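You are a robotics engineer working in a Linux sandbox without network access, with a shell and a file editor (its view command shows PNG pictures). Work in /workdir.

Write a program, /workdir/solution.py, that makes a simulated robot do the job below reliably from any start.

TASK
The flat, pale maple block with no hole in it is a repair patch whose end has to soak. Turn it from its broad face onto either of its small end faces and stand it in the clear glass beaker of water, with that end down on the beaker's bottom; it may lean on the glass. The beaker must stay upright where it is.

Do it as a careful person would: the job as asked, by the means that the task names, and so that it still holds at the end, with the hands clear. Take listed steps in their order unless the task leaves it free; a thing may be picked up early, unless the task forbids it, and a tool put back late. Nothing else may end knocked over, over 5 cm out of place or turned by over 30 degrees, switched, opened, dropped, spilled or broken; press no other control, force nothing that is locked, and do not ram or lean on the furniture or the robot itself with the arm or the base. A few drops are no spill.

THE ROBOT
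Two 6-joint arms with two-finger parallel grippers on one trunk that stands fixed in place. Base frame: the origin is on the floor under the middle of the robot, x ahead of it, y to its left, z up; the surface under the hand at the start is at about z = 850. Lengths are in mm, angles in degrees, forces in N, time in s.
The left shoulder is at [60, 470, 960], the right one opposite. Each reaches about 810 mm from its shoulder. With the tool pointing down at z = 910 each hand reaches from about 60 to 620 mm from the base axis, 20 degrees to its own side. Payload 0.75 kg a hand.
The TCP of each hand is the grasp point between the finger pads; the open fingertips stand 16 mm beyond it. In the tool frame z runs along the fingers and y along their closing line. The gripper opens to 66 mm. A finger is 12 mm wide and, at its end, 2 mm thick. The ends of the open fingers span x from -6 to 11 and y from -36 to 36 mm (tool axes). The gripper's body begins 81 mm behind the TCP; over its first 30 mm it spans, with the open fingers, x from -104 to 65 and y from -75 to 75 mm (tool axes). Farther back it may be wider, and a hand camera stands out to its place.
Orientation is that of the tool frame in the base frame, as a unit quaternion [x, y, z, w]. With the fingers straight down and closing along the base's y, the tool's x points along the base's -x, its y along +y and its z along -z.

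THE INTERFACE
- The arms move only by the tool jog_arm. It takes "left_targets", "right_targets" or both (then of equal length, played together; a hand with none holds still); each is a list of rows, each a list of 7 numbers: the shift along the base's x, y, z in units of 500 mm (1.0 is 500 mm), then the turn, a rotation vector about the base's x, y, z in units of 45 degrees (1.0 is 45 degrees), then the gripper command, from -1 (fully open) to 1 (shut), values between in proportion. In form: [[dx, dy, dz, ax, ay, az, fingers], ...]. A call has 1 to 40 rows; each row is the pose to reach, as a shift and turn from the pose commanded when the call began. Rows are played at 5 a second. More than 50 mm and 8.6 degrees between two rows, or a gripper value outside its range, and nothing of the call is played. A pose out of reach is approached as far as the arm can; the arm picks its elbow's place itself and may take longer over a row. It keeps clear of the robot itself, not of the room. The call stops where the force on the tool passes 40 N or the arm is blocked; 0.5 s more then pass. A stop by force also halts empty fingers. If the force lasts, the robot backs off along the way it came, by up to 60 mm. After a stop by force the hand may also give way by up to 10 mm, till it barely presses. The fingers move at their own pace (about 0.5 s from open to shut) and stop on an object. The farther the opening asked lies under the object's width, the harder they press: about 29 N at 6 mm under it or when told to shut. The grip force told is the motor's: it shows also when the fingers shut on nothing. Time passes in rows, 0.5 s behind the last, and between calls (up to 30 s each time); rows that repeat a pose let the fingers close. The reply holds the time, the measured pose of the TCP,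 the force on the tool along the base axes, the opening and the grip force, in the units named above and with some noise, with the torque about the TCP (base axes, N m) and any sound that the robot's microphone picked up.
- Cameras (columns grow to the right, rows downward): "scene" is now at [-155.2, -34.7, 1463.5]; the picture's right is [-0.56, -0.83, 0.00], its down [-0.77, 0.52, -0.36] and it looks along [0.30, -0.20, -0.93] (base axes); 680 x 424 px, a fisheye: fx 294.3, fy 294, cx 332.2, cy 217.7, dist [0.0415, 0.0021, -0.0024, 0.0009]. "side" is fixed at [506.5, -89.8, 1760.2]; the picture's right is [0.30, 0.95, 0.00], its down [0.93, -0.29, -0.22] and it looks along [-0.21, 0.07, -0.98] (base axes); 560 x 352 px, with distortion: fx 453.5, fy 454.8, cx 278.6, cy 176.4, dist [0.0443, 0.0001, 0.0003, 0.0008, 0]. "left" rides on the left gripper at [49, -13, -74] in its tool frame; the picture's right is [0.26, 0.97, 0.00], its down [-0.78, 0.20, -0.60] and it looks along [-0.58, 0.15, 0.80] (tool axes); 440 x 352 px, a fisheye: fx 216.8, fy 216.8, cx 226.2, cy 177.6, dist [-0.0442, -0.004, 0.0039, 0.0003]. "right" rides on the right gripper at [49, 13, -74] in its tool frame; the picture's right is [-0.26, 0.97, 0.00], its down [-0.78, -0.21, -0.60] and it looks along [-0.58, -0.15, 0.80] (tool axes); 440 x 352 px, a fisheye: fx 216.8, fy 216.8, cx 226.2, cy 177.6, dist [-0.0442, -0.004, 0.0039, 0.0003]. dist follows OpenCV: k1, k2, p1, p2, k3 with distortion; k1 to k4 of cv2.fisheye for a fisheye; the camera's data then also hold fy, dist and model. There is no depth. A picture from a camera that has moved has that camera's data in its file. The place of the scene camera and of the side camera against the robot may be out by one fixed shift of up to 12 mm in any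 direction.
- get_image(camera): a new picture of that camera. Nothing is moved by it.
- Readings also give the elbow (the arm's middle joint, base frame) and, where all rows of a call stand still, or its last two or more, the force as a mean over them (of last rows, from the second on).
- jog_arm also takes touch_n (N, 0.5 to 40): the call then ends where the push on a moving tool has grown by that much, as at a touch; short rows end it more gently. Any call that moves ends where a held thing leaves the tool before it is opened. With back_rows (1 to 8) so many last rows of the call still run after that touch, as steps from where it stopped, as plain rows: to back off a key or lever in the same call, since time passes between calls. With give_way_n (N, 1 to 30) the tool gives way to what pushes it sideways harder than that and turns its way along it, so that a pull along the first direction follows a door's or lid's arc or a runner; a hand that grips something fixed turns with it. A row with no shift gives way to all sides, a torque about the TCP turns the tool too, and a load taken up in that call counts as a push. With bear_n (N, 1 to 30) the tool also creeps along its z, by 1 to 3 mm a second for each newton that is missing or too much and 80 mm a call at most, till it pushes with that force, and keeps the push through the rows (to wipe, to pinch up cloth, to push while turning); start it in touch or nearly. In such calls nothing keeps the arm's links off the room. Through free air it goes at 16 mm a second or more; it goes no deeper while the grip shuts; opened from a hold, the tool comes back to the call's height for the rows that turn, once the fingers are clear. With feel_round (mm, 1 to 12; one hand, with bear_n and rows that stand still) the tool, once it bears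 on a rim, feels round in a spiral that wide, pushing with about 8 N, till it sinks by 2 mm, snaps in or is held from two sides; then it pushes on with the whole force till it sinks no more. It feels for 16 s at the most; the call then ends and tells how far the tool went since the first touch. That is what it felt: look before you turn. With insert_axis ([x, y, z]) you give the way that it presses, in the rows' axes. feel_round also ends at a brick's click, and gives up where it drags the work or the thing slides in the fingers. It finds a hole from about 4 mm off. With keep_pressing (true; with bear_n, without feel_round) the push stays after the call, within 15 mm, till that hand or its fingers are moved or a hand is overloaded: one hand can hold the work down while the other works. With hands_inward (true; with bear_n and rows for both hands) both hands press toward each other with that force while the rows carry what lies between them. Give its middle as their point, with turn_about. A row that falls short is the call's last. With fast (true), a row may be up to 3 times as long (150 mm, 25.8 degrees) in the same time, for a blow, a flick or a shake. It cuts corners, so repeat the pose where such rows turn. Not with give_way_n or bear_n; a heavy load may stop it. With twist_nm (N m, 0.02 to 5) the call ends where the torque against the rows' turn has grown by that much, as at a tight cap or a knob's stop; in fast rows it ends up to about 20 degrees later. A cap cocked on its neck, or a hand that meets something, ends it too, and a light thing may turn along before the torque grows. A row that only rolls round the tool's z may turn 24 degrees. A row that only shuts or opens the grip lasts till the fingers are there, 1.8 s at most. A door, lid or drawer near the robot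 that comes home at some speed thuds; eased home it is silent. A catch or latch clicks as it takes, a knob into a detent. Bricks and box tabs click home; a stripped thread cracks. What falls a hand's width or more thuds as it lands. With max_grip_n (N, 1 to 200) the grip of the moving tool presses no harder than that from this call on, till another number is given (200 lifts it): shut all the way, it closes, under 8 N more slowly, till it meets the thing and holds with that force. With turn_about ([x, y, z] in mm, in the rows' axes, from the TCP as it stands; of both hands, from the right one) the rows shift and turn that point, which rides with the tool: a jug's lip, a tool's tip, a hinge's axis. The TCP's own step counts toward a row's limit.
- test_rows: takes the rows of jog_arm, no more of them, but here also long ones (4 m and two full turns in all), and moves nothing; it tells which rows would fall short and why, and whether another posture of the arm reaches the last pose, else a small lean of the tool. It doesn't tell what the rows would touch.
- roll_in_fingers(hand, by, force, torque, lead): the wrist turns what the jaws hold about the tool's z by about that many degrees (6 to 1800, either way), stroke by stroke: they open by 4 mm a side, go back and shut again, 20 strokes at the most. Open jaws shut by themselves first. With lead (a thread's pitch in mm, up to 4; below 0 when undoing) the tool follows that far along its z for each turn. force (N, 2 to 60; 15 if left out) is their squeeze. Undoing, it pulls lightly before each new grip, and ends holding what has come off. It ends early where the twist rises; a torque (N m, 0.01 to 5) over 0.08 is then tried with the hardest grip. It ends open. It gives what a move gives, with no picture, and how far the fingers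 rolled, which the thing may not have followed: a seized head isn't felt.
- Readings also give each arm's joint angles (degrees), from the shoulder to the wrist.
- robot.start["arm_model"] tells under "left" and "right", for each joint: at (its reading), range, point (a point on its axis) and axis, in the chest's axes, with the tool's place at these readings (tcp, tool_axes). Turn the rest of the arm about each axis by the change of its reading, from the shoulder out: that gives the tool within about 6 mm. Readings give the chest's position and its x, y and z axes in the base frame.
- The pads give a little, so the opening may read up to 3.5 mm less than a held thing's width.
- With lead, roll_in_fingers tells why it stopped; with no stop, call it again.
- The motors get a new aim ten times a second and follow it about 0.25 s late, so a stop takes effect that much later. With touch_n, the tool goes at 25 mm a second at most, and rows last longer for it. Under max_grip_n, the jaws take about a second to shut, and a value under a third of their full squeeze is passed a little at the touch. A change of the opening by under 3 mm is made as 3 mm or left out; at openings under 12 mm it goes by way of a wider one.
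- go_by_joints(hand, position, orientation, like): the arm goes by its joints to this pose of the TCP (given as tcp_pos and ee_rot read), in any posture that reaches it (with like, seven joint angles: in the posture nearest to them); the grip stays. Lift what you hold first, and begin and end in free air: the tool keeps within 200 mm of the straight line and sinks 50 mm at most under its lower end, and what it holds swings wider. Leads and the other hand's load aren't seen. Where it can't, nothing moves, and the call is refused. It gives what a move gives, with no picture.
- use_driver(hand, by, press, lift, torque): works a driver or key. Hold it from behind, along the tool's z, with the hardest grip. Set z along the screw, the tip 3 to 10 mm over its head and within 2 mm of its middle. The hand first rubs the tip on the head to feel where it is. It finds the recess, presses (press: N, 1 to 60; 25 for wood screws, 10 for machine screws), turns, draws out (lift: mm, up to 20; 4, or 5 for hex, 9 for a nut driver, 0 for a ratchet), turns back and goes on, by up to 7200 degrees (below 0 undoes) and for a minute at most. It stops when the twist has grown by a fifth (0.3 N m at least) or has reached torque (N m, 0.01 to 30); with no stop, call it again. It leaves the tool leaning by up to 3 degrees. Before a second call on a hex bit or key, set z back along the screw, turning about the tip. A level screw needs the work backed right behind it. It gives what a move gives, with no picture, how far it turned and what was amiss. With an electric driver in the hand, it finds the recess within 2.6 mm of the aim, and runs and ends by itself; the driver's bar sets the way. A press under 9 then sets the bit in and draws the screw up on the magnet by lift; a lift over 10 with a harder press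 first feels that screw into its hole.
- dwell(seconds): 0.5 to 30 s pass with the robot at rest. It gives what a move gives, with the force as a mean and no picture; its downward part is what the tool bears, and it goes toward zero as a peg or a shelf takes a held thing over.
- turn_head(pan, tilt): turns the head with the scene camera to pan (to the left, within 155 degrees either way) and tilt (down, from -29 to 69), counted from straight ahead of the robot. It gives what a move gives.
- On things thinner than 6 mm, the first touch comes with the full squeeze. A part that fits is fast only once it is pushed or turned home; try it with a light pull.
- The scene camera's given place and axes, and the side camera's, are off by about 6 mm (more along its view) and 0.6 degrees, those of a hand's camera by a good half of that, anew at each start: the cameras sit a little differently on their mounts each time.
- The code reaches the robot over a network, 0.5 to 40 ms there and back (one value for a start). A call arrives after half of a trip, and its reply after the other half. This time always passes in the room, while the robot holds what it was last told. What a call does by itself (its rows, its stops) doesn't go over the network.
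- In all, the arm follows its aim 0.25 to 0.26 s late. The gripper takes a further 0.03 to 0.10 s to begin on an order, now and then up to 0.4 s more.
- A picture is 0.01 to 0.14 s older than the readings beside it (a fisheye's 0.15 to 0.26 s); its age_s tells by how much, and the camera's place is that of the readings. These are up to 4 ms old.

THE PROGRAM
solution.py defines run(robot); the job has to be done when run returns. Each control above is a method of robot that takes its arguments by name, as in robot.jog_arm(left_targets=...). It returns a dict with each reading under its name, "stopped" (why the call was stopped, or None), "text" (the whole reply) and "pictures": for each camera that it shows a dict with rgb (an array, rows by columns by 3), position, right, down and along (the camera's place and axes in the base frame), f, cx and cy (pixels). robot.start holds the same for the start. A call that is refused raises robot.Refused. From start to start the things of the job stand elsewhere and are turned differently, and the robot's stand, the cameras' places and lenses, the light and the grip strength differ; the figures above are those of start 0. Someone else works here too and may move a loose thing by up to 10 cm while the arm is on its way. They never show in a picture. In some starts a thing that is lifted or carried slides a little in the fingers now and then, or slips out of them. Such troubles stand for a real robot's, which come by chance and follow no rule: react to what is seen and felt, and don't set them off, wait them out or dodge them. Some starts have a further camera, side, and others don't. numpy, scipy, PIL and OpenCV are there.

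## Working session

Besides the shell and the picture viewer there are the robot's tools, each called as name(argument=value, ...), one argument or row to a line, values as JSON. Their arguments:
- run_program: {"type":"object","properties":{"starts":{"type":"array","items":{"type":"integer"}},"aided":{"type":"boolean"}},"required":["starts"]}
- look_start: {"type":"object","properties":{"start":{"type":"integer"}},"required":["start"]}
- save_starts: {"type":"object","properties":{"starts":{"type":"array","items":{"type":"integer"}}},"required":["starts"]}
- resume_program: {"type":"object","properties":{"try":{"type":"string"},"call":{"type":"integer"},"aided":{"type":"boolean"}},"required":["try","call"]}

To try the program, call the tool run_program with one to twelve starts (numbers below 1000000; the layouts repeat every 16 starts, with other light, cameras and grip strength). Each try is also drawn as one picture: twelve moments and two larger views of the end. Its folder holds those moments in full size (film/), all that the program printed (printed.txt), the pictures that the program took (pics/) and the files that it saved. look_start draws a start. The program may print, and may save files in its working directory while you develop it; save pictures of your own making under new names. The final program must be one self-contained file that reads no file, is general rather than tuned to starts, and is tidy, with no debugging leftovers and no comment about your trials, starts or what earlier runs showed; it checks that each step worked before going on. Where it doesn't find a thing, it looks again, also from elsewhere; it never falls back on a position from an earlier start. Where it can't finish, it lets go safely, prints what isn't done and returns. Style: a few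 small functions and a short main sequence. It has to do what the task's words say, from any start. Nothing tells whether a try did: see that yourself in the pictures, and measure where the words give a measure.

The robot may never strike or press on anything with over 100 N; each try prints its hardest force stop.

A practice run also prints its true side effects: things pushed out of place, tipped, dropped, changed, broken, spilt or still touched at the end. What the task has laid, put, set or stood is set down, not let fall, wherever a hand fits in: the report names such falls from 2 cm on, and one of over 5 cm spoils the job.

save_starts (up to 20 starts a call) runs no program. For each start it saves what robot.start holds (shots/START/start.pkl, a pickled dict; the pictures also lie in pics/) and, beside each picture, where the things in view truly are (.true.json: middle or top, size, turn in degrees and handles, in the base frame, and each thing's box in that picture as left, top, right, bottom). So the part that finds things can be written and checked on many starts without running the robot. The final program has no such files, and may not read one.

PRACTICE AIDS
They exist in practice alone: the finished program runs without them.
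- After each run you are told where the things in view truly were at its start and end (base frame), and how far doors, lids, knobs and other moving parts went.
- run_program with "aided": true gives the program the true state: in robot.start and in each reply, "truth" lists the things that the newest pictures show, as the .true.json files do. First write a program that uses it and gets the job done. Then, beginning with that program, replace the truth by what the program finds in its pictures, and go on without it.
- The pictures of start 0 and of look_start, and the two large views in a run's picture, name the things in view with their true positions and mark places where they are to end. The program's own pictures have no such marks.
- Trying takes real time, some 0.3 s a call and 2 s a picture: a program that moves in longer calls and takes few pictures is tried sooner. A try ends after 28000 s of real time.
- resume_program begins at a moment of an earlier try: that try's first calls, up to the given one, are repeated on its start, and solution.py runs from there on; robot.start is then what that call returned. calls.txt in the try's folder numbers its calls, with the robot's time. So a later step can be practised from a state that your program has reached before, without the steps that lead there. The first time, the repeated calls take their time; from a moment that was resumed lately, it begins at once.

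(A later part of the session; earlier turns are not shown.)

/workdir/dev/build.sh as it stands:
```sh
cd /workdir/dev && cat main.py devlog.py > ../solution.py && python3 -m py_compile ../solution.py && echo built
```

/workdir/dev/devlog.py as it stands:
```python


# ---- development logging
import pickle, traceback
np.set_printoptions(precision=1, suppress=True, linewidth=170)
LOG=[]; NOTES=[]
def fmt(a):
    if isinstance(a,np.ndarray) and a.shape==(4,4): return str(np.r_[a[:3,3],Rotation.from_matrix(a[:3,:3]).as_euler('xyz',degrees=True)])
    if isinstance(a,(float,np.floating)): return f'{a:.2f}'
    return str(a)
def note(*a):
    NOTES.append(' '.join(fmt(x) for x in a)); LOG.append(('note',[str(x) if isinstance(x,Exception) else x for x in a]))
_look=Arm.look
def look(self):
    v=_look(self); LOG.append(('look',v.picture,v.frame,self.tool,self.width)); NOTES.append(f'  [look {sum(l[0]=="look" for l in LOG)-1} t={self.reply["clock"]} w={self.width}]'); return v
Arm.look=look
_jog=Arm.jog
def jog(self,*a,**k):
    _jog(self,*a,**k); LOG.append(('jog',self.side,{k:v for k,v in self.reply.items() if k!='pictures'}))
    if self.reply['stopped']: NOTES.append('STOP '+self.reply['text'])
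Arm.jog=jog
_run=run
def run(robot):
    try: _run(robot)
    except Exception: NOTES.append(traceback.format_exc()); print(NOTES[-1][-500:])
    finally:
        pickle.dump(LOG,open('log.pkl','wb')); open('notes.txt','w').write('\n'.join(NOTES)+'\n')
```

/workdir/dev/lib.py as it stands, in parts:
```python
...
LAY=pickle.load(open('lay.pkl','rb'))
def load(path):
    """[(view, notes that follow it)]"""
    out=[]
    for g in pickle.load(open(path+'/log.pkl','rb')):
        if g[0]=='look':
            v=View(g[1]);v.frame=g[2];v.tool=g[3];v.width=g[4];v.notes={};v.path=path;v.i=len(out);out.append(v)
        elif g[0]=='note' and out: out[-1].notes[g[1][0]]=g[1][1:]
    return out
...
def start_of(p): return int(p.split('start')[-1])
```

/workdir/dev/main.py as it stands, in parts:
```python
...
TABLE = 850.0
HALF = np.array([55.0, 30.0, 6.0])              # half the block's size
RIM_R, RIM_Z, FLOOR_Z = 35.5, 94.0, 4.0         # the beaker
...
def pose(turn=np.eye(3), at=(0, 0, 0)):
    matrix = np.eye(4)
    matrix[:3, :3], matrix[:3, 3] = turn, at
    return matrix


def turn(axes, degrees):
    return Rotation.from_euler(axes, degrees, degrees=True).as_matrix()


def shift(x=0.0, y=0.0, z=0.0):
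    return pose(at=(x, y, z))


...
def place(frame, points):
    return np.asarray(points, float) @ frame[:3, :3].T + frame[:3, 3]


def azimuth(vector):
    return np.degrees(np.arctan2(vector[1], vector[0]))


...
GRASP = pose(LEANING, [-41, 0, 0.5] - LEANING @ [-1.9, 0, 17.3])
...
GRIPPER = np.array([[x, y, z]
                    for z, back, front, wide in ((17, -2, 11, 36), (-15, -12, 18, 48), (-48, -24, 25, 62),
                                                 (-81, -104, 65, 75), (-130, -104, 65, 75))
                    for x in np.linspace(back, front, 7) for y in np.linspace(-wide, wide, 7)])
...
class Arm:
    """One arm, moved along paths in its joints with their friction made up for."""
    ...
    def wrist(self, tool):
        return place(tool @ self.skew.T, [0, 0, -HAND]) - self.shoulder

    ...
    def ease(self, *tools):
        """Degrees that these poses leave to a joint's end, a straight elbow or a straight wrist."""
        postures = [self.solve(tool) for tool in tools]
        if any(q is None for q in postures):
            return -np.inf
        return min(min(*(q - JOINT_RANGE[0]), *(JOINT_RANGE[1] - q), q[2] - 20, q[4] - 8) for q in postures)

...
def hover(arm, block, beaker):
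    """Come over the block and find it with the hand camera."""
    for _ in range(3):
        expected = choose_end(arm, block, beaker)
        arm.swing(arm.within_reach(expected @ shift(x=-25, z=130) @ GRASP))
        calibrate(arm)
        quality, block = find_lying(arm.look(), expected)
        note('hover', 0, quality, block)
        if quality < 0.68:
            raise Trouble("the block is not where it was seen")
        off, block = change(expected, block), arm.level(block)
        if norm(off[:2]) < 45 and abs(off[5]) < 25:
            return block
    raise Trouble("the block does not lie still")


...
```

```bash
cd /workdir/dev; sed -i 's/if quality < 0.68:/if quality < 0.64:/' main.py; sh build.sh; for d in ../runs/0{15,16,20}_*; do grep -m1 survey $d/notes.txt | cut -d' ' -f2; done | sort -n | tr '\n' ' '; echo; grep -h "^peek" ../runs/0{09,15,16,20}_*/notes.txt | cut -d' ' -f2 | sort -n | head -20 | tr '\n' ' '; cat ../runs/020_start39/notes.txt | cut -c1-150
```

```text
built
0.40 0.43 0.52 0.56 0.59 0.61 0.62 0.63 0.64 0.66 0.66 0.68 0.69 0.69 0.70 0.73 0.75 0.76 0.76 0.77 0.80 0.81 0.81 0.82 0.82 0.82 0.83 0.83 0.83 0.85 0.85 0.85 0.85 0.86 0.87 0.88 
0.62 0.75 0.76 0.76 0.77 0.78 0.80 0.80 0.81 0.81 0.82 0.83 0.83 0.83 0.83 0.84 0.85 0.85 0.85 0.85 survey 0.83 [334.  18.]
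survey 0.64 [ 523.3 -178.4]
survey 0.66 [ 523.3 -178.4]
survey 0.66 [ 524.8 -174.1]
  [look 0 t=26.5 w=65.9]
survey 0.83 [ 518.3 -185.5]
end 29.18
  [look 1 t=32.2 w=65.9]
fingers 0.61 [ 0.8 -1.8  7.1  0.1  0.  -0.2]
  [look 2 t=32.2 w=65.9]
end 30.80
hover 0.59 0.75 [ 508.9 -176.8  844.6   -1.8    0.7   48.4]
  [look 3 t=35.2 w=65.9]
pick 60 0.77 [-8.3 -0.  -5.5  0.5 -0.5 -0. ]
  [look 4 t=37.4 w=65.9]
pick 30 0.12 [ -5.6  -6.7 -13.6  -0.2   0.    0.7]
trouble the block has moved
  [look 5 t=39.0 w=65.9]
survey 0.81 [334.  16.]
survey 0.63 [ 521.9 -273.1]
survey 0.64 [ 519.1 -276. ]
survey 0.67 [ 521.9 -270.3]
  [look 6 t=65.0 w=65.9]
survey 0.70 [ 531.8 -280.2]
end 29.33
  [look 7 t=70.7 w=65.9]
end 30.93
hover 0.52 0.77 [ 502.5 -270.5  844.8   -0.9    1.6   46. ]
  [look 8 t=73.5 w=65.9]
pick 60 0.75 [-6.6 -3.1 -3.9  0.4 -0.2 -0.4]
  [look 9 t=75.7 w=65.9]
pick 30 0.76 [-1.4  0.7  0.   0.3  0.  -0.2]
  [look 10 t=77.7 w=65.9]
pick 14 0.76 [ 0.2  0.3  0.4 -0.4 -0.1 -0.1]
  [look 11 t=79.7 w=65.9]
pick 0 0.70 [-2.4 -0.8 -0.5 -0.1  0.3 -0.2]
  [look 12 t=83.6 w=58.9]
held 0.65 [ 2.7  0.4  1.7  0.1 -0.3  0.9]
heading 31.44 50.00
  [look 13 t=100.2 w=58.9]
held 0.94 [0.6 0.4 2.8 0.  0.9 0.7]
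peek 0.81 0.66 [326.8  22.9 843.8  -2.1   1.  110.6]
  [look 14 t=103.4 w=58.9]
held 0.96 [ 1.5  0.4  2.3 -0.   0.6  0.7]
insert 0.65 [  2.8   1.2 121.8] [-0.4  0. ] [ 0. -0.] [319.1  22.1 935. ] [-4.0, -4.2, -4.3]
  [look 15 t=105.8 w=58.9]
held 0.95 [1.5 0.5 2.2 0.  0.6 0.7]
insert 0.61 [ -0.9   1.3 104. ] [-0.1 -0.2] [ 0.1 -0. ] [318.6  22.8 935.9] [-2.6, -0.4, -1.1]
step 104.00 1.42
inch [ 0.   0.  -7.8]
  [look 16 t=108.2 w=58.9]
held 0.88 [1.5 0.5 2.3 0.2 0.6 0.9]
insert 0.61 [ -1.1  -0.1 104.2] [-0. -1.] [ 0.1 -0. ] [318.3  22.8 935.7] [1.5, 0.1, -0.6]
step 83.00 0.37
inch [ 0.  22.7  0. ]
  [look 17 t=110.8 w=58.9]
held 0.93 [ 1.6  0.5  2.1 -0.   0.6  0.7]
insert 0.58 [-0.8  0.1 81.9] [-0.6  1.1] [ 0.1 -0. ] [318.4  23.5 935.8] [-0.3, 3.2, -1.9]
  [look 18 t=113.4 w=58.9]
lower 0.58 [-1.6 -0.  57.1] [317.4  23.8 937.1] [ 0.2 -0. ] [-1.6, -2.3, -2.7]
  [look 19 t=115.6 w=58.9]
lower 0.58 [-0.2  0.1 23.7] [316.8  24.5 937.6] [ 0.2 -0. ] [8.9, 9.3, 0.1]
  [look 20 t=117.6 w=58.9]
lower 0.45 [ 0.2 -0.1 11.3] [316.8  24.3 938.2] [ 0.2 -0. ] [-3.1, -0.1, 2.6]
  [look 21 t=122.9 w=58.9]
gap 0.33 0.88 -1.56 [318.1  24.7 941. ] [ 0.2 -0.1]
  [look 22 t=127.4 w=65.9]
gap 0.59 0.94 -0.69 [318.   24.1 939.4] [ 0.2 -0. ]
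```

run_program(
  starts=[40,123,144,57,147,54,111,85,65,113,153,130],
)

```text
start 40: the program ran to its end; ended at 126 s after 74 calls; force stops 0; side effects: none; picture: runs/025_start40/film.png
truly, at the start (base frame, mm): maple repair patch middle [386.0, -119.0, 856.0], turned 28.0 degrees; lab beaker middle [423.0, 125.0, 897.0], turned -125.0 degrees
truly, at the end (base frame, mm): maple repair patch middle [423.0, 124.0, 909.0], turned 80.0 degrees; lab beaker middle [424.0, 127.0, 897.0], turned -123.0 degrees
the arm was stopped (stopped in row 6 (right hand): the held thing left the tool; the commanded pose is now the measured one) 28.5 [ 348.1 -143.3  953.3]
The block stands in the beaker.

start 123: the program ran to its end; ended at 138 s after 82 calls; force stops 0; side effects: none; picture: runs/025_start123/film.png
truly, at the start (base frame, mm): maple repair patch middle [291.0, -203.0, 856.0], turned -55.0 degrees; lab beaker middle [391.0, 49.0, 897.0], turned 92.0 degrees
truly, at the end (base frame, mm): maple repair patch middle [389.0, 54.0, 909.0], turned 93.0 degrees; lab beaker middle [389.0, 50.0, 897.0], turned 93.0 degrees
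the block has moved 20.1 [ 264.  -168.6  901.6]
the arm was stopped (stopped in row 8 (right hand): the held thing left the tool; the commanded pose is now the measured one) 51.8 [ 231.  -224.4  897.7]
The block stands in the beaker.

start 144: the program ran to its end; ended at 82 s after 44 calls; force stops 0; side effects: none; picture: runs/025_start144/film.png
truly, at the start (base frame, mm): maple repair patch middle [368.0, -114.0, 856.0], turned -30.0 degrees; lab beaker middle [530.0, -28.0, 897.0], turned 76.0 degrees
truly, at the end (base frame, mm): maple repair patch middle [525.0, -25.0, 909.0], turned 77.0 degrees; lab beaker middle [524.0, -28.0, 897.0], turned 73.0 degrees
The block stands in the beaker.

start 57: the program ran to its end; ended at 88 s after 44 calls; force stops 0; side effects: none; picture: runs/025_start57/film.png
truly, at the start (base frame, mm): maple repair patch middle [438.0, -141.0, 856.0], turned -103.0 degrees; lab beaker middle [431.0, 44.0, 897.0], turned 137.0 degrees
truly, at the end (base frame, mm): maple repair patch middle [430.0, 44.0, 909.0], turned 30.0 degrees; lab beaker middle [431.0, 43.0, 897.0], turned 137.0 degrees
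The block stands in the beaker.

start 147: the program ran to its end; ended at 204 s after 126 calls; force stops 0; side effects: none; picture: runs/025_start147/film.png
truly, at the start (base frame, mm): maple repair patch middle [414.0, -118.0, 856.0], turned -42.0 degrees; lab beaker middle [446.0, 165.0, 897.0], turned -77.0 degrees
truly, at the end (base frame, mm): maple repair patch middle [447.0, 162.0, 909.0], turned 80.0 degrees; lab beaker middle [447.0, 166.0, 897.0], turned -78.0 degrees
the block does not go into the beaker 127.5 [ 433.8  131.5 1054.8]
The block stands in the beaker.

start 54: the program ran to its end; ended at 84 s after 48 calls; force stops 0; side effects: none; picture: runs/025_start54/film.png
truly, at the start (base frame, mm): maple repair patch middle [530.0, -62.0, 856.0], turned 30.0 degrees; lab beaker middle [349.0, -8.0, 897.0], turned 21.0 degrees
truly, at the end (base frame, mm): maple repair patch middle [349.0, -8.0, 909.0], turned 118.0 degrees; lab beaker middle [347.0, -9.0, 897.0], turned 24.0 degrees
The block stands in the beaker.

start 111: the program ran to its end; ended at 192 s after 106 calls; force stops 0; side effects: none; picture: runs/025_start111/film.png
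truly, at the start (base frame, mm): maple repair patch middle [266.0, -105.0, 856.0], turned -105.0 degrees; lab beaker middle [372.0, 133.0, 897.0], turned -122.0 degrees
truly, at the end (base frame, mm): maple repair patch middle [376.0, 130.0, 909.0], turned 49.0 degrees; lab beaker middle [376.0, 131.0, 897.0], turned -132.0 degrees
the arm was stopped (stopped in row 8 (right hand): the held thing left the tool; the commanded pose is now the measured one) 28.0 [ 255.  -155.7  892. ]
the block has moved 53.4 [ 252.4 -157.6  895.9]
the arm was stopped (stopped in row 7 (right hand): the held thing left the tool; the commanded pose is now the measured one) 89.3 [ 329.3 -176.4  985.4]
The block stands in the beaker.

start 85: the program ran to its end; ended at 80 s after 42 calls; force stops 0; side effects: none; picture: runs/025_start85/film.png
truly, at the start (base frame, mm): maple repair patch middle [384.0, -139.0, 856.0], turned 120.0 degrees; lab beaker middle [450.0, 106.0, 897.0], turned -141.0 degrees
truly, at the end (base frame, mm): maple repair patch middle [450.0, 107.0, 909.0], turned -57.0 degrees; lab beaker middle [451.0, 106.0, 897.0], turned -138.0 degrees
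The block stands in the beaker.

start 65: the program ran to its end; ended at 114 s after 64 calls; force stops 0; side effects: none; picture: runs/025_start65/film.png
truly, at the start (base frame, mm): maple repair patch middle [395.0, -110.0, 856.0], turned 84.0 degrees; lab beaker middle [376.0, 80.0, 897.0], turned 74.0 degrees
truly, at the end (base frame, mm): maple repair patch middle [376.0, 87.0, 909.0], turned 68.0 degrees; lab beaker middle [375.0, 86.0, 897.0], turned 68.0 degrees
The block stands in the beaker.

start 113: the program ran to its end; ended at 125 s after 63 calls; force stops 0; side effects: none; picture: runs/025_start113/film.png
truly, at the start (base frame, mm): maple repair patch middle [395.0, -110.0, 856.0], turned 84.0 degrees; lab beaker middle [376.0, 80.0, 897.0], turned 74.0 degrees
truly, at the end (base frame, mm): maple repair patch middle [378.0, 83.0, 909.0], turned 68.0 degrees; lab beaker middle [378.0, 81.0, 897.0], turned 68.0 degrees
the block has moved 20.9 [ 392.1 -162.4  907.2]
The block stands in the beaker.

start 153: the program ran to its end; ended at 96 s after 50 calls; force stops 0; side effects: none; picture: runs/025_start153/film.png
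truly, at the start (base frame, mm): maple repair patch middle [438.0, -141.0, 856.0], turned -103.0 degrees; lab beaker middle [431.0, 44.0, 897.0], turned 137.0 degrees
truly, at the end (base frame, mm): maple repair patch middle [429.0, 45.0, 909.0], turned -120.0 degrees; lab beaker middle [431.0, 44.0, 897.0], turned 137.0 degrees
The block stands in the beaker.

start 130: the program ran to its end; ended at 135 s after 75 calls; force stops 0; side effects: none; picture: runs/025_start130/film.png
truly, at the start (base frame, mm): maple repair patch middle [323.0, -94.0, 856.0], turned 178.0 degrees; lab beaker middle [425.0, 91.0, 897.0], turned 70.0 degrees
truly, at the end (base frame, mm): maple repair patch middle [422.0, 95.0, 909.0], turned -127.0 degrees; lab beaker middle [422.0, 92.0, 897.0], turned 77.0 degrees
the block has moved 33.8 [267.5 -92.1 927.5]
The block stands in the beaker.
```

```bash
cd /workdir/dev; grep -v "look\|^held" ../runs/025_start147/notes.txt | cut -c1-130 | awk 'NR>8' | head -110 | sed 's/  */ /g' | awk '{printf "%s%s", $0, ($1=="inch"||$1=="trouble"||$1=="peek"||$1=="heading")?"\n":" | "}'; grep "^held" ../runs/025_start147/notes.txt | head -12
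```

```text
pick 14 0.74 [ 0.3 -0.3 -2.1 -0.5 0. -0.4] | pick 0 0.69 [-1. 0.3 1. 0.3 -0.1 0.2] | heading 18.33 15.00
peek 0.85 0.83 [456.9 168.7 850.9 -2.2 -2.7 75.3]
insert 0.70 [ 8.2 1.2 128.4] [ 0.1 -0.1] [ 0. -0.] [444. 153.9 936.5] [-13.2, -14.4, -7.6] | insert 0.77 [ -2.6 -1.1 102.7] [ 0.3 -0.2] [ 0.1 -0. ] [443.8 157.6 937.5] [13.4, 15.0, 1.6] | step 102.73 1.70 | inch [1. 0. 0.]
insert 0.77 [ -2.6 -0.5 102.9] [ 0.3 -0.2] [ 0.1 -0.1] [443.7 157.3 937.3] [13.4, 14.6, -0.2] | step 102.90 1.10 | inch [0.5 0. 0. ]
insert 0.75 [ -3.2 1. 100.6] [0.1 0.3] [ 0.2 -0.1] [443.9 157.3 937. ] [13.2, 14.6, -0.3] | step 100.56 1.72 | inch [ 0. 0. -5.9]
insert 0.78 [-6. 1. 96.8] [-0.8 0.2] [ 0.2 -0.1] [444.2 157.5 937.4] [-7.3, -7.5, -5.8] | step 96.79 2.63 | inch [ 0. 0. -6.]
insert 0.79 [-6.4 -0.3 97.6] [-0.6 -0.8] [ 0.2 -0.1] [444.2 157.5 937.6] [-0.6, 0.9, -2.2] | step 97.56 2.17 | inch [0.5 0. 0. ]
insert 0.77 [-6.1 0.6 97.4] [-0.6 -0.4] [ 0.2 -0.1] [443.8 157.4 937.2] [5.9, 8.2, -1.7] | step 97.40 2.31 | inch [ 0. 0. -3.6]
insert 0.80 [-6.1 0.7 97.3] [-0.7 -0.5] [ 0.2 -0.1] [443.8 157.5 937.3] [5.6, 9.3, -1.7] | step 97.32 2.43 | inch [ 0. 0. -4.5]
insert 0.79 [-5.9 -0.5 97.4] [-0.4 -1.5] [ 0.2 -0.1] [443.8 157.3 937.9] [13.6, 14.9, -0.6] | step 97.41 2.12 | inch [0.6 0. 0. ]
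insert 0.79 [-6.4 -0.6 98.7] [-0.2 -1.5] [ 0.3 -0.1] [443.8 157.7 936.7] [11.7, 12.8, 0.5] | step 98.69 2.47 | inch [0.7 0. 0. ]
insert 0.78 [-6.6 -0.1 97.5] [-0.5 -0.7] [ 0.3 -0.1] [443.7 157.3 937. ] [2.0, 3.2, -3.6] | step 97.53 2.01 | inch [0.3 0. 0. ]
insert 0.74 [-6.9 -0.2 96.4] [-0.8 -1.4] [ 0.3 -0.1] [443.9 157.5 937.4] [2.4, 6.3, -1.7] | step 96.39 2.23 | inch [0.3 0. 0. ]
insert 0.76 [-7.2 -0.5 97.3] [-0.5 -1.3] [ 0.3 -0.1] [444. 157.5 937.6] [9.3, 10.9, 0.6] | step 97.31 2.59 | inch [0.6 0. 0. ]
insert 0.78 [-7.4 -0.3 96.8] [-0.7 -1.1] [ 0.3 -0.1] [443.9 157.5 937.7] [12.8, 15.1, 1.3] | step 96.75 2.52 | inch [0.4 0. 0. ]
insert 0.78 [-7.7 -0.8 96.7] [-0.5 -1.4] [ 0.3 -0.1] [444. 157.6 938.4] [6.4, 8.8, -1.1] | step 96.72 3.09 | inch [0.8 0. 0. ]
insert 0.78 [-8.1 -0.8 96.9] [-0.5 -1.5] [ 0.3 -0.1] [444. 157.4 938.5] [7.7, 8.3, -1.2] | step 96.86 3.26 | inch [0.9 0. 0. ]
insert 0.81 [-8.3 -0.6 97.8] [-0.6 -1.5] [ 0.3 -0.1] [444. 157.5 937.3] [6.7, 7.0, -1.3] | step 97.83 3.19 | inch [0.7 0. 0. ]
insert 0.77 [-8. -0.2 96. ] [-0.8 -1.6] [ 0.3 -0.1] [444. 157.6 938.1] [7.4, 9.5, -1.2] | step 110.00 2.71 | inch [ 0. -11.6 0. ]
insert 0.72 [ -7.7 -0.7 108.5] [ 0.3 -1.8] [ 0.3 -0.1] [443.9 156.8 940. ] [13.3, 14.8, 0.9] | step 108.53 3.00 | inch [0.8 0. 0. ]
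insert 0.72 [ -7.2 -0. 111.1] [ 0.3 -1.9] [ 0.3 -0.1] [443.4 156.7 937.2] [10.8, 12.8, 0.9] | step 111.06 2.17 | inch [0.2 0. 0. ]
insert 0.74 [ -7.4 0.2 110.2] [ 0.3 -1.9] [ 0.3 -0.1] [443.6 156.5 938.1] [8.5, 10.3, 0.7] | step 110.18 2.38 | inch [0.1 0. 0. ]
insert 0.79 [ -7.7 0.1 111.1] [ 0.3 -1.9] [ 0.4 -0.1] [443.3 156.8 937.2] [6.9, 9.0, -1.0] | step 111.15 2.46 | inch [0.2 0. 0. ]
insert 0.77 [ -7.4 0.3 110. ] [ 0.4 -2. ] [ 0.3 -0.1] [443.5 156.7 938.3] [11.9, 13.8, 0.3] | step 110.03 2.52 | inch [-0. 0. 0.]
insert 0.76 [ -7.7 0.2 109.8] [ 0.3 -2.1] [ 0.4 -0.1] [443.5 156.5 938.2] [10.1, 11.4, 0.3] | step 109.81 2.59 | inch [0. 0. 0.]
insert 0.71 [ -7.9 0.2 110.3] [ 0.3 -2. ] [ 0.3 -0.1] [443.5 156.3 937.7] [6.5, 8.4, -0.3] | step 110.30 2.62 | inch [0.1 0. 0. ]
insert 0.73 [ -8. 0.3 110.2] [ 0.5 -2.1] [ 0.3 -0.1] [443.5 156.5 937.8] [11.4, 14.6, 0.4] | step 110.17 2.75 | inch [0. 0. 0.]
insert 0.72 [ -8.3 0.1 109.9] [ 0.4 -2.1] [ 0.3 -0.1] [443.5 156.7 937.9] [5.8, 7.2, -1.4] | step 109.90 2.79 | inch [0.1 0. 0. ]
insert 0.70 [ -8.4 -0. 110.1] [ 0.5 -2. ] [ 0.4 -0.1] [443.4 156.6 937.8] [5.9, 6.9, -1.2] | step 110.12 2.73 | inch [0.3 0. 0. ]
insert 0.74 [ -8.5 0.1 109.7] [ 0.4 -2.1] [ 0.3 -0.1] [443.5 156.6 938. ] [12.1, 15.3, 0.2] | step 109.72 2.82 | inch [0.2 0. 0. ]
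insert 0.81 [ -9.3 0.2 109.2] [ 0.3 -2.1] [ 0.3 -0.1] [443.4 156.8 937.8] [6.3, 8.0, -0.8] | step 109.21 3.27 | inch [0.1 0. 0. ]
insert 0.74 [ -9.9 0.4 107. ] [ 0.4 -2. ] [ 0.4 -0.1] [443.3 157.3 938.4] [12.6, 14.6, 1.5] | step 107.04 3.72 | inch [-0. 0. 0.]
insert 0.72 [-11.4 -0.4 103.8] [-0.3 -1.9] [ 0.4 -0.1] [443.5 157.1 939.3] [4.4, 6.8, -1.6] | trouble the block does not go into the beaker
survey 0.52 [426. 160.] | heading 24.21 25.00
peek 0.83 0.82 [453.1 169.8 849.4 -1.1 -3.4 84.9]
insert 0.72 [ 2.4 -0.4 123.2] [-0.1 0.2] [-0. 0.] [446. 152.3 937.5] [-7.4, -9.1, -4.6] | insert 0.81 [ -1.2 -0.7 103. ] [ 0.2 -0.1] [-0.1 0. ] [446. 155.1 937.8] [6.6, 5.6, 0.7] | step 103.00 0.95 | inch [0.7 0. 0. ]
insert 0.77 [ -0.9 0.7 102.8] [0.2 0.2] [-0.1 0. ] [446.2 155. 937.8] [8.8, 9.4, 0.8] | step 102.77 0.82 | inch [ 0. 0. -4.]
insert 0.81 [ -0.5 -0.9 103. ] [ 0.3 -0.9] [-0.2 0. ] [446.3 155. 937.9] [15.4, 15.9, 3.0] | step 103.01 0.98 | inch [0.8 0. 0. ]
held 0.88 [ 1.2 -0.3 -1.3 -0.7  0.9 -1.1]
held 0.84 [ 1.3 -0.4 -1.4 -0.7  0.8 -0.9]
held 0.73 [ 1.1 -0.2 -1.2 -0.5  0.8 -0.7]
held 0.78 [ 0.7 -0.1 -0.9 -0.3  0.9 -0.6]
held 0.78 [ 1.3 -0.4 -1.4 -0.8  0.8 -1.2]
held 0.77 [ 1.6 -0.5 -1.4 -0.9  0.7 -1.2]
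held 0.74 [ 0.9 -0.1 -1.  -0.5  0.8 -0.7]
held 0.76 [ 1.3 -0.3 -1.3 -0.8  0.8 -1.1]
held 0.75 [ 1.6 -0.5 -1.4 -0.9  0.7 -1.2]
held 0.74 [ 1.  -0.1 -1.  -0.5  0.8 -0.7]
held 0.75 [ 0.8 -0.1 -0.9 -0.4  0.9 -0.6]
held 0.75 [ 1.2 -0.3 -1.1 -0.6  0.7 -1. ]
```

```bash
cd /workdir/dev; cat > t52.py <<'E'
exec(open('lib.py').read())
np.set_printoptions(precision=2)
G=pickle.load(open(sys.argv[1]+'/log.pkl','rb'));on=False;n=0
for g in G:
    if g[0]=='note' and g[1][0]=='peek': on=True
    if on and g[0]=='follow':
        _,side,start,strain,goal,way,end,band,hold,F,Tq=g
        print('want',(goal-start),'got',(end-start),'strain',strain[:3]);n+=1
        if n==1: print(start,band)
        if n>int(sys.argv[2]): break
E
python3 t52.py ../runs/025_start147 32
```

```text
want [ -1.67   1.13 -10.92 -49.24   8.92  45.46] got [ -1.7    1.31 -11.63 -48.9    9.58  45.29] strain [0. 0. 0.]
[54.55 40.84 58.98 93.61 19.78 83.04] [0.12 1.31 0.45 0.12 0.25 0.15]
want [-0.29 -1.79  8.01  8.68 -4.13 -9.71] got [ -0.21  -1.78   8.11   9.32  -4.45 -10.26] strain [0. 0. 0.]
want [0.1 0.  0.  0.  0.  0. ] got [ 0.02 -0.03  0.12  0.1  -0.02  0.11] strain [0. 0. 0.]
want [0.05 0.   0.   0.   0.   0.  ] got [-0.03 -0.06  0.38  0.46  0.06 -0.64] strain [ 0.08  0.03 -0.12]
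want [ 0.    0.    0.    0.    0.   -0.59] got [ 0.   -0.02  0.15 -1.32  0.3   0.99] strain [ 0.08  0.06 -0.38]
want [ 0.   0.   0.   0.   0.  -0.6] got [-0.06 -0.02 -0.02  0.27  0.23 -0.82] strain [-0.    0.02 -0.15]
want [0.05 0.   0.   0.   0.   0.  ] got [ 0.05 -0.12  0.27  0.35 -0.12 -0.4 ] strain [0.06 0.02 0.02]
want [ 0.    0.    0.    0.    0.   -0.36] got [-0.   -0.04  0.09  0.3  -0.04 -0.46] strain [-0.01  0.12 -0.27]
want [ 0.    0.    0.    0.    0.   -0.45] got [ 0.   -0.07  0.23  0.66 -0.15 -1.11] strain [ 0.    0.04 -0.09]
want [0.06 0.   0.   0.   0.   0.  ] got [-0.05 -0.01  0.07  0.36  0.05 -0.31] strain [-0.    0.07 -0.23]
want [0.07 0.   0.   0.   0.   0.  ] got [ 0.04 -0.1   0.18 -0.51 -0.29  1.01] strain [ 0.11  0.01 -0.07]
want [0.03 0.   0.   0.   0.   0.  ] got [-0.02 -0.02 -0.03 -0.03  0.22 -0.35] strain [ 0.03  0.1  -0.18]
want [0.03 0.   0.   0.   0.   0.  ] got [ 0.01 -0.05  0.07  0.05 -0.07 -0.27] strain [0.05 0.02 0.03]
want [0.06 0.   0.   0.   0.   0.  ] got [-0.05 -0.01  0.01  0.01  0.15  0.12] strain [ 0.03  0.05 -0.07]
want [0.04 0.   0.   0.   0.   0.  ] got [ 0.   -0.04  0.05  0.05 -0.07  0.02] strain [ 0.1   0.01 -0.01]
want [0.08 0.   0.   0.   0.   0.  ] got [-0.01 -0.05  0.06  0.01  0.07 -0.09] strain [ 0.04  0.04 -0.05]
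want [0.09 0.   0.   0.   0.   0.  ] got [ 0.04 -0.07  0.09 -0.21 -0.08  0.14] strain [ 0.1   0.05 -0.06]
want [0.07 0.   0.   0.   0.   0.  ] got [-0.04 -0.01  0.04  0.31  0.05 -0.25] strain [ 0.05  0.07 -0.09]
want [ 0.   -1.16  0.    0.    0.    0.  ] got [ 0.01 -1.12 -0.02 -0.53 -0.03  0.46] strain [ 0.11  0.01 -0.04]
want [0.08 0.   0.   0.   0.   0.  ] got [ 0.08 -0.02  0.09  0.2   0.   -0.19] strain [-0.01  0.    0.02]
want [0.02 0.   0.   0.   0.   0.  ] got [ 0.04 -0.09  0.19 -0.04 -0.2   0.04] strain [-0.    0.02 -0.09]
want [0.01 0.   0.   0.   0.   0.  ] got [-0.04  0.    0.    0.23  0.14 -0.25] strain [-0.02  0.09 -0.19]
want [0.02 0.   0.   0.   0.   0.  ] got [ 0.02 -0.08  0.19  0.41 -0.15 -0.49] strain [ 0.05 -0.   -0.  ]
want [-0.  0.  0.  0.  0.  0.] got [ 0.   -0.02  0.   -0.32  0.05  0.28] strain [-0.01  0.08 -0.19]
want [0. 0. 0. 0. 0. 0.] got [-0.03 -0.08  0.16  0.17 -0.03 -0.19] strain [-0.    0.02 -0.  ]
want [0.01 0.   0.   0.   0.   0.  ] got [-0.   -0.07  0.22  0.57 -0.13 -0.56] strain [ 0.03  0.08 -0.16]
want [0. 0. 0. 0. 0. 0.] got [-0.02 -0.02  0.06  0.09 -0.   -0.1 ] strain [ 0.01  0.07 -0.22]
want [0.01 0.   0.   0.   0.   0.  ] got [-0.01 -0.04  0.06  0.04  0.   -0.05] strain [ 0.02  0.02 -0.06]
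want [0.03 0.   0.   0.   0.   0.  ] got [ 0.   -0.03  0.08  0.08 -0.03 -0.09] strain [ 0.03  0.04 -0.06]
want [0.02 0.   0.   0.   0.   0.  ] got [-0.01  0.02  0.09  0.07  0.1  -0.14] strain [ 0.03  0.03 -0.08]
want [0.01 0.   0.   0.   0.   0.  ] got [-0.03  0.03  0.26  0.64 -0.01 -0.6 ] strain [ 0.03 -0.02 -0.09]
want [-0.  0.  0.  0.  0.  0.] got [ 0.03 -0.05  0.08 -1.56 -0.15  1.59] strain [ 0.03 -0.03 -0.26]
want [ 0.   -0.52 -3.9  -7.06  2.77  7.85] got [-0.08 -0.19 -4.35 -6.79  3.01  7.56] strain [-0.03  0.05 -0.08]
```

```bash
cd /workdir/dev; cat > t53.py <<'E'
exec(open('lib.py').read())
np.set_printoptions(precision=1)
for p in sorted(sum((glob.glob(f'../runs/{a}_*') for a in sys.argv[1:]),[])):
    N=[g[1] for g in pickle.load(open(p+'/log.pkl','rb')) if g[0]=='note'];k=[i for i,n in enumerate(N) if n[0]=='peek']
    if not k: continue
    N=N[k[-1]:];I=np.array([n[2] for n in N if n[0]=='insert']);S=[n for n in N if n[0]=='step']
    print(p[8:],'steps',len(S),'strokes',sum(s[1]==81 or s[1]==83 for s in S),'ahead',I[1:,0][:14],'in at',I[-1,:2])
E
python3 t53.py 020 025
```

```text
020_start17 steps 5 strokes 1 ahead [-0.2 -0.6 -0.  -0.2 -0.9 -1.4] in at [-1.4 -1.2]
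020_start33 steps 13 strokes 3 ahead [-1.9 -1.6 -1.8  0.3  0.7  0.8  1.   1.9  2.9  1.4  1.2  1.3  0.8  1.3] in at [1.3 0.2]
020_start35 steps 7 strokes 1 ahead [-1.4 -1.8 -1.8 -0.8 -0.9 -0.8 -0.1 -4. ] in at [-4. -1.]
020_start36 steps 5 strokes 2 ahead [-1.5 -1.7 -4.1  0.3 -0.3 -2.3] in at [-2.3 -0.7]
020_start37 steps 14 strokes 3 ahead [-1.6 -1.2 -0.7 -1.  -0.2  0.6  0.1 -0.2  0.  -1.3 -0.9 -1.2 -1.  -0.4] in at [-1.6  0.8]
020_start38 steps 2 strokes 1 ahead [-0.6 -0.6 -0.7] in at [-0.7  0.8]
020_start39 steps 2 strokes 1 ahead [-0.9 -1.1 -0.8] in at [-0.8  0.1]
020_start41 steps 3 strokes 1 ahead [-1.2 -0.8  0.2 -0. ] in at [-0.  -0.6]
020_start42 steps 1 strokes 1 ahead [-0.8 -0.6] in at [-0.6 -0.4]
020_start43 steps 2 strokes 1 ahead [-0.4 -0.2 -1. ] in at [-1.   0.9]
020_start44 steps 4 strokes 1 ahead [-1.4 -3.1 -2.6 -2.7 -2.3] in at [-2.3  0.2]
025_start111 steps 3 strokes 1 ahead [-2.  -1.5 -1.8 -3.3] in at [-3.3 -0.2]
025_start113 steps 3 strokes 1 ahead [-0.8 -1.4 -1.6 -1.6] in at [-1.6 -0.5]
025_start123 steps 3 strokes 1 ahead [-0.8 -0.3 -0.7 -1.9] in at [-1.9  1.2]
025_start130 steps 2 strokes 1 ahead [-0.4  1.3 -0.6] in at [-0.6  0.3]
025_start144 steps 2 strokes 2 ahead [ 0.7  1.  -2.3] in at [-2.3 -1.5]
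025_start147 steps 5 strokes 1 ahead [-1.2 -0.9 -0.5 -0.6 -1.3 -4.7] in at [-4.7  0.6]
025_start153 steps 5 strokes 2 ahead [-1.7 -1.7 -1.1  1.1  0.1 -0.5] in at [-0.5 -0.9]
025_start40 steps 4 strokes 1 ahead [-2.3 -1.9 -0.8  1.1 -0.7] in at [-0.7  0.1]
025_start54 steps 1 strokes 1 ahead [ 1.1 -0.7] in at [-0.7  0.9]
025_start57 steps 2 strokes 1 ahead [-0.8 -0.2 -0.5] in at [-0.5 -0.3]
025_start65 steps 4 strokes 1 ahead [-0.1 -0.8 -0.8 -0.4 -1.2] in at [-1.2 -1. ]
025_start85 steps 1 strokes 1 ahead [2.5 0.6] in at [0.6 1.3]
```

```bash
cd /workdir/dev; cat t36.py; python3 -c "
import pickle
for i,l in enumerate(pickle.load(open('lay.pkl','rb'))): print(i,l)"; grep -c "^gap" ../runs/02[05]_*/notes.txt | tr '\n' ' ' | sed 's/..\/runs\///g; s/\/notes.txt//g'; grep -h "^gap" ../runs/02[05]_*/notes.txt | cut -d' ' -f2-4 | tr '\n' ';'
```

```text
exec(open('lib.py').read())
note=lambda *a:None
class R: start=pickle.load(open('../shots/0/start.pkl','rb'))
rng=np.random.default_rng(0)
for i,(b,ya,k,_) in enumerate(LAY):
    ok={'right':0,'left':0,'any':0};n=0
    K=shift(k[0],k[1],TABLE)
    while n<60:
        a=rng.uniform(0,6.283);d=rng.uniform(50,100)
        B=pose(turn('z',ya+rng.uniform(-8,8)),b+d*np.array([np.cos(a),np.sin(a),0]))
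        if norm(np.maximum(np.abs(place(inv(B),K[:3,3])[:2])-HALF[:2],0))<45: continue
        n+=1;good=False
        for side in('right','left'):
            try: choose_end(Arm(R,side),B,K);ok[side]+=1;good=True
            except Trouble: pass
        ok['any']+=good
    print(i,b[:2],ya,k[:2],ok)
for p in sorted(glob.glob('../runs/01[56]_*')+glob.glob('../runs/009*')):
    L=[g[1] for g in pickle.load(open(p+'/log.pkl','rb')) if g[0]=='note']
    H=[n[3][:2,3] for n in L if n[0]=='hover']
    if any(n[0]=='trouble' and 'block has moved' in n[1] for n in L): print(p[8:],H[0].round(),(H[-1]-H[0]).round(),end='; ')
0 ([368.0, -114.0, 856.0], -30.0, [530.0, -28.0, 897.0], 76.0)
1 ([395.0, -110.0, 856.0], 84.0, [376.0, 80.0, 897.0], 74.0)
2 ([323.0, -94.0, 856.0], 178.0, [425.0, 91.0, 897.0], 70.0)
3 ([414.0, -118.0, 856.0], -42.0, [446.0, 165.0, 897.0], -77.0)
4 ([433.0, -62.0, 856.0], -157.0, [308.0, 73.0, 897.0], 177.0)
5 ([384.0, -139.0, 856.0], 120.0, [450.0, 106.0, 897.0], -141.0)
6 ([530.0, -62.0, 856.0], 30.0, [349.0, -8.0, 897.0], 21.0)
7 ([511.0, -171.0, 856.0], -135.0, [328.0, 22.0, 897.0], 136.0)
8 ([386.0, -119.0, 856.0], 28.0, [423.0, 125.0, 897.0], -125.0)
9 ([438.0, -141.0, 856.0], -103.0, [431.0, 44.0, 897.0], 137.0)
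10 ([380.0, -109.0, 856.0], -100.0, [420.0, 15.0, 897.0], -143.0)
11 ([291.0, -203.0, 856.0], -55.0, [391.0, 49.0, 897.0], 92.0)
12 ([353.0, -69.0, 856.0], 174.0, [493.0, 127.0, 897.0], 28.0)
13 ([354.0, -193.0, 856.0], 21.0, [365.0, 7.0, 897.0], 166.0)
14 ([370.0, -193.0, 856.0], 166.0, [382.0, 64.0, 897.0], 19.0)
15 ([266.0, -105.0, 856.0], -105.0, [372.0, 132.0, 897.0], -122.0)
020_start17:2 020_start33:3 020_start35:3 020_start36:2 020_start37:2 020_start38:2 020_start39:2 020_start40:0 020_start41:2 020_start42:2 020_start43:2 020_start44:2 025_start111:3 025_start113:3 025_start123:2 025_start130:2 025_start144:2 025_start147:2 025_start153:2 025_start40:2 025_start54:2 025_start57:2 025_start65:3 025_start85:2 0.49 0.88 1.72;0.35 0.78 -0.72;0.49 0.82 2.19;0.48 0.87 1.85;0.46 0.74 -1.58;0.65 0.93 2.53;0.64 0.88 2.81;0.66 0.77 -0.18;0.53 0.93 -1.62;0.61 0.89 0.01;0.39 0.80 -1.72;0.48 0.77 -0.34;0.50 0.87 -1.02;0.57 0.95 -1.49;0.33 0.88 -1.56;0.59 0.94 -0.69;0.37 0.73 -1.29;0.56 0.81 -0.89;0.47 0.77 -1.55;0.57 0.78 -0.48;0.48 0.89 -0.06;0.63 0.89 -0.48;0.53 0.85 -1.56;0.65 0.77 -1.30;0.53 0.82 4.89;0.56 0.73 2.67;0.66 0.65 0.87;0.54 0.85 2.57;0.52 0.83 3.15;0.48 0.71 -1.54;0.58 0.86 -0.21;0.79 0.86 -0.29;0.50 0.87 -1.34;0.65 0.83 0.79;0.49 0.85 -1.77;0.65 0.87 0.51;0.50 0.83 0.32;0.73 0.77 0.18;0.57 0.76 -1.37;0.72 0.78 2.95;0.61 0.87 -0.70;0.81 0.79 -0.06;0.55 0.96 -1.66;0.65 0.90 -1.87;0.59 0.74 -1.57;0.67 0.83 -0.56;0.45 0.82 2.66;0.45 0.84 2.83;0.41 0.68 -1.61;0.63 0.80 -1.52;0.63 0.84 0.86;
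```

```bash
cd /workdir/dev; cat > t54.py <<'E'
exec(open('lib.py').read())
note=lambda *a:None
class R: start=pickle.load(open('../shots/0/start.pkl','rb'))
for p in sorted(glob.glob('../runs/01[56]_*')+glob.glob('../runs/009*')+glob.glob('../runs/02*')):
    L=[g[1] for g in pickle.load(open(p+'/log.pkl','rb')) if g[0]=='note'];last=None;mv=False
    for n in L:
        if n[0]=='trouble': mv='block has moved' in n[1]
        if n[0]=='hover' and n[2]>.64:
            if mv and last is not None:
                d=(n[3]-last)[:2,3];K=np.array(LAY[start_of(p)%16][2][:2])
                print(p[8:],'L',start_of(p)%16,last[:2,3].round(),d.round(),int(norm(d)),'yaw',int((azimuth(n[3][:3,0])-azimuth(last[:3,0])+90)%180-90),'to beaker',int(norm(last[:2,3]-K)),int(norm(n[3][:2,3]-K)));mv=False
            last=n[3]
arm=Arm(R,'right')
for i in(6,3,4):
    b,ya,k,_=LAY[i];K=shift(k[0],k[1],TABLE)
    for a in range(0,360,30):
        B=pose(turn('z',ya),b+85*np.array([np.cos(np.radians(a)),np.sin(np.radians(a)),0]));o=[]
        for end in(B,B@pose(turn('z',180))):
            hull = place(inv(K) @ end @ GRASP, GRIPPER)
            o+=[arm.ease(end@GRASP),arm.ease(end@shift(z=60)@GRASP),np.maximum(norm(hull[:, :2], axis=1) - RIM_R, hull[:, 2] - RIM_Z).min(),norm(arm.wrist(end@GRASP))]
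        if max(min(o[:3]),min(o[4:7]))<5: print(i,a,np.round(o))
E
python3 t54.py
```

```text
009_start0 L 0 [ 370. -112.] [ 18. -52.] 55 yaw 1 to beaker 181 197
009_start12 L 12 [351. -82.] [17. 52.] 54 yaw 4 to beaker 253 201
009_start5 L 5 [ 385. -135.] [-52. -51.] 73 yaw 3 to beaker 249 314
015_start16 L 0 [ 371. -113.] [  2. -58.] 58 yaw 11 to beaker 180 212
015_start18 L 2 [313. -89.] [-43. -67.] 79 yaw -17 to beaker 211 291
015_start28 L 12 [354. -84.] [ 65. -46.] 79 yaw 1 to beaker 252 267
016_start17 L 1 [ 391. -101.] [-25. -59.] 64 yaw -1 to beaker 181 240
016_start24 L 8 [ 395. -131.] [-9. 87.] 87 yaw 1 to beaker 257 173
016_start29 L 13 [ 362. -189.] [ 49. -60.] 77 yaw 0 to beaker 196 260
016_start31 L 15 [ 268. -122.] [31. 66.] 72 yaw -1 to beaker 274 201
016_start32 L 0 [ 370. -113.] [39. 42.] 57 yaw -3 to beaker 180 127
016_start34 L 2 [313. -87.] [-29.  62.] 68 yaw 1 to beaker 209 182
020_start39 L 7 [ 509. -177.] [ -6. -94.] 93 yaw -2 to beaker 268 340
020_start42 L 10 [ 378. -113.] [-27. -88.] 91 yaw 2 to beaker 134 225
025_start111 L 15 [ 268. -121.] [ 69. -21.] 71 yaw 0 to beaker 273 276
025_start113 L 1 [ 391. -102.] [ 26. -55.] 60 yaw 2 to beaker 182 240
025_start123 L 11 [ 289. -210.] [-32. -54.] 62 yaw 3 to beaker 277 339
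025_start130 L 2 [314. -88.] [-42. -28.] 50 yaw 0 to beaker 210 257
6 30 [ 13.  -2.  49. 592. -inf -inf 172. 834.]
6 60 [ 13.   1.  24. 591. -inf -inf 152. 830.]
6 90 [ 20.  22.  -1. 571. -inf -inf 120. 807.]
6 120 [ 29.  32. -21. 537. -inf -inf  77. 769.]
6 150 [ 38.  42. -32. 494. -inf -inf  42. 725.]
6 180 [ 32.  42.  -3. 454. -inf -inf  33. 688.]
3 30 [ 13.  -1.  48. 592. -inf -inf 155. 614.]
3 60 [  6. -inf  39. 601.  -2. -inf 115. 605.]
4 90 [-inf -inf  46. 735.  32.  35.  -9. 523.]
4 120 [-inf -inf  31. 699.  38.  42.  -9. 494.]
```

```bash
cd /workdir/dev; cat > t55.py <<'E'
exec(open('lib.py').read())
class R: start=pickle.load(open('../shots/0/start.pkl','rb'))
rng=np.random.default_rng(0);arm=Arm(R,'right')
def ok(B,K,inset,top):
    m=-99
    for end in(B,B@pose(turn('z',180))):
        G=end@shift(inset)@GRASP;hull = place(inv(K) @ G, GRIPPER)
        m=max(m,min(arm.ease(G,shift(z=top)@G),np.maximum(norm(hull[:, :2], axis=1) - RIM_R, hull[:, 2] - RIM_Z).min()))
    return m
tot=0
for i,(b,ya,k,_) in enumerate(LAY):
    K=shift(k[0],k[1],TABLE);r=[]
    while len(r)<150:
        a=rng.uniform(0,6.283);d=rng.uniform(50,95)
        B=pose(turn('z',ya+rng.uniform(-8,8)),b+d*np.array([np.cos(a),np.sin(a),0]))
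        gap=norm(np.maximum(np.abs(place(inv(B),K[:3,3])[:2])-HALF[:2],0))-35.5
        if gap<15: continue
        r.append([ok(B,K,0,60)<0,ok(B,K,0,30)<0,ok(B,K,0,30)<8,max(ok(B,K,s,30) for s in(0,40))<8,max(ok(B,K,s,30) for s in(0,25,50,75))<8,gap>40 and ok(B,K,0,30)<8])
    r=np.mean(r,0)*100;tot+=r/16
    if r.any(): print(i,r.round(),ok(pose(turn('z',ya),b),K,0,60))
print(tot)
E
python3 t55.py
```

```text
3 [6. 1. 4. 1. 1. 4.] 33.25070808158896
4 [11. 11. 15. 15.  9. 11.] 34.51693232766397
6 [32. 29. 35. 29. 25. 19.] 27.579501374327556
[3.1 2.6 3.4 2.8 2.1 2.2]
```

```bash
cd /workdir/dev; cat > t56.py <<'E'
exec(open('lib.py').read())
np.set_printoptions(precision=2)
A=[];B=[];W=[]
for p in sorted(sum((glob.glob(f'../runs/{a}_*') for a in sys.argv[1:]),[])):
    prev=None
    for g in pickle.load(open(p+'/log.pkl','rb')):
        if g[0]=='follow':
            _,side,start,strain,goal,way,end,band,hold,F,Tq=g
            d=np.where(way==0,end-goal,np.nan)
            if prev is not None and not p.endswith('147'): A.append(prev);B.append(d)
            prev=d
A,B=np.array(A),np.array(B)
for j in range(6):
    m=np.isfinite(A[:,j]+B[:,j]);print(j+1,m.sum(),'std',np.nanstd(B[:,j]).round(2),'mean',np.nanmean(B[:,j]).round(2),'corr',np.corrcoef(A[m,j],B[m,j])[0,1].round(2))
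E
python3 t56.py 016 020 025; grep -h "^fingers" ../runs/02[05]_*/notes.txt | sort -k2 -n | sed -n '1,6p;$p'
```

```text
1 212 std 0.07 mean 0.01 corr 0.35
2 49 std 0.06 mean -0.02 corr -0.56
3 86 std 0.27 mean 0.03 corr 0.08
4 147 std 0.4 mean -0.01 corr -0.31
5 148 std 0.26 mean 0.02 corr 0.08
6 97 std 0.44 mean 0.03 corr -0.18
fingers 0.42 [-3.7 -2.6  3.8 -0.  -0.  -0. ]
fingers 0.44 [ 0.7  0.6 -2.8  0.1  0.  -0.1]
fingers 0.46 [-2.  -5.4  1.6  0.  -0.   0. ]
fingers 0.47 [-3.7 -2.   0.9  0.   0.  -0.1]
fingers 0.49 [ 3.1  0.2 -3.2  0.2  0.  -0.3]
fingers 0.49 [ 4.1  1.3 -0.6  0.  -0.  -0. ]
fingers 0.79 [-1.5  2.6 -2.2 -0.1  0.   0.1]
```

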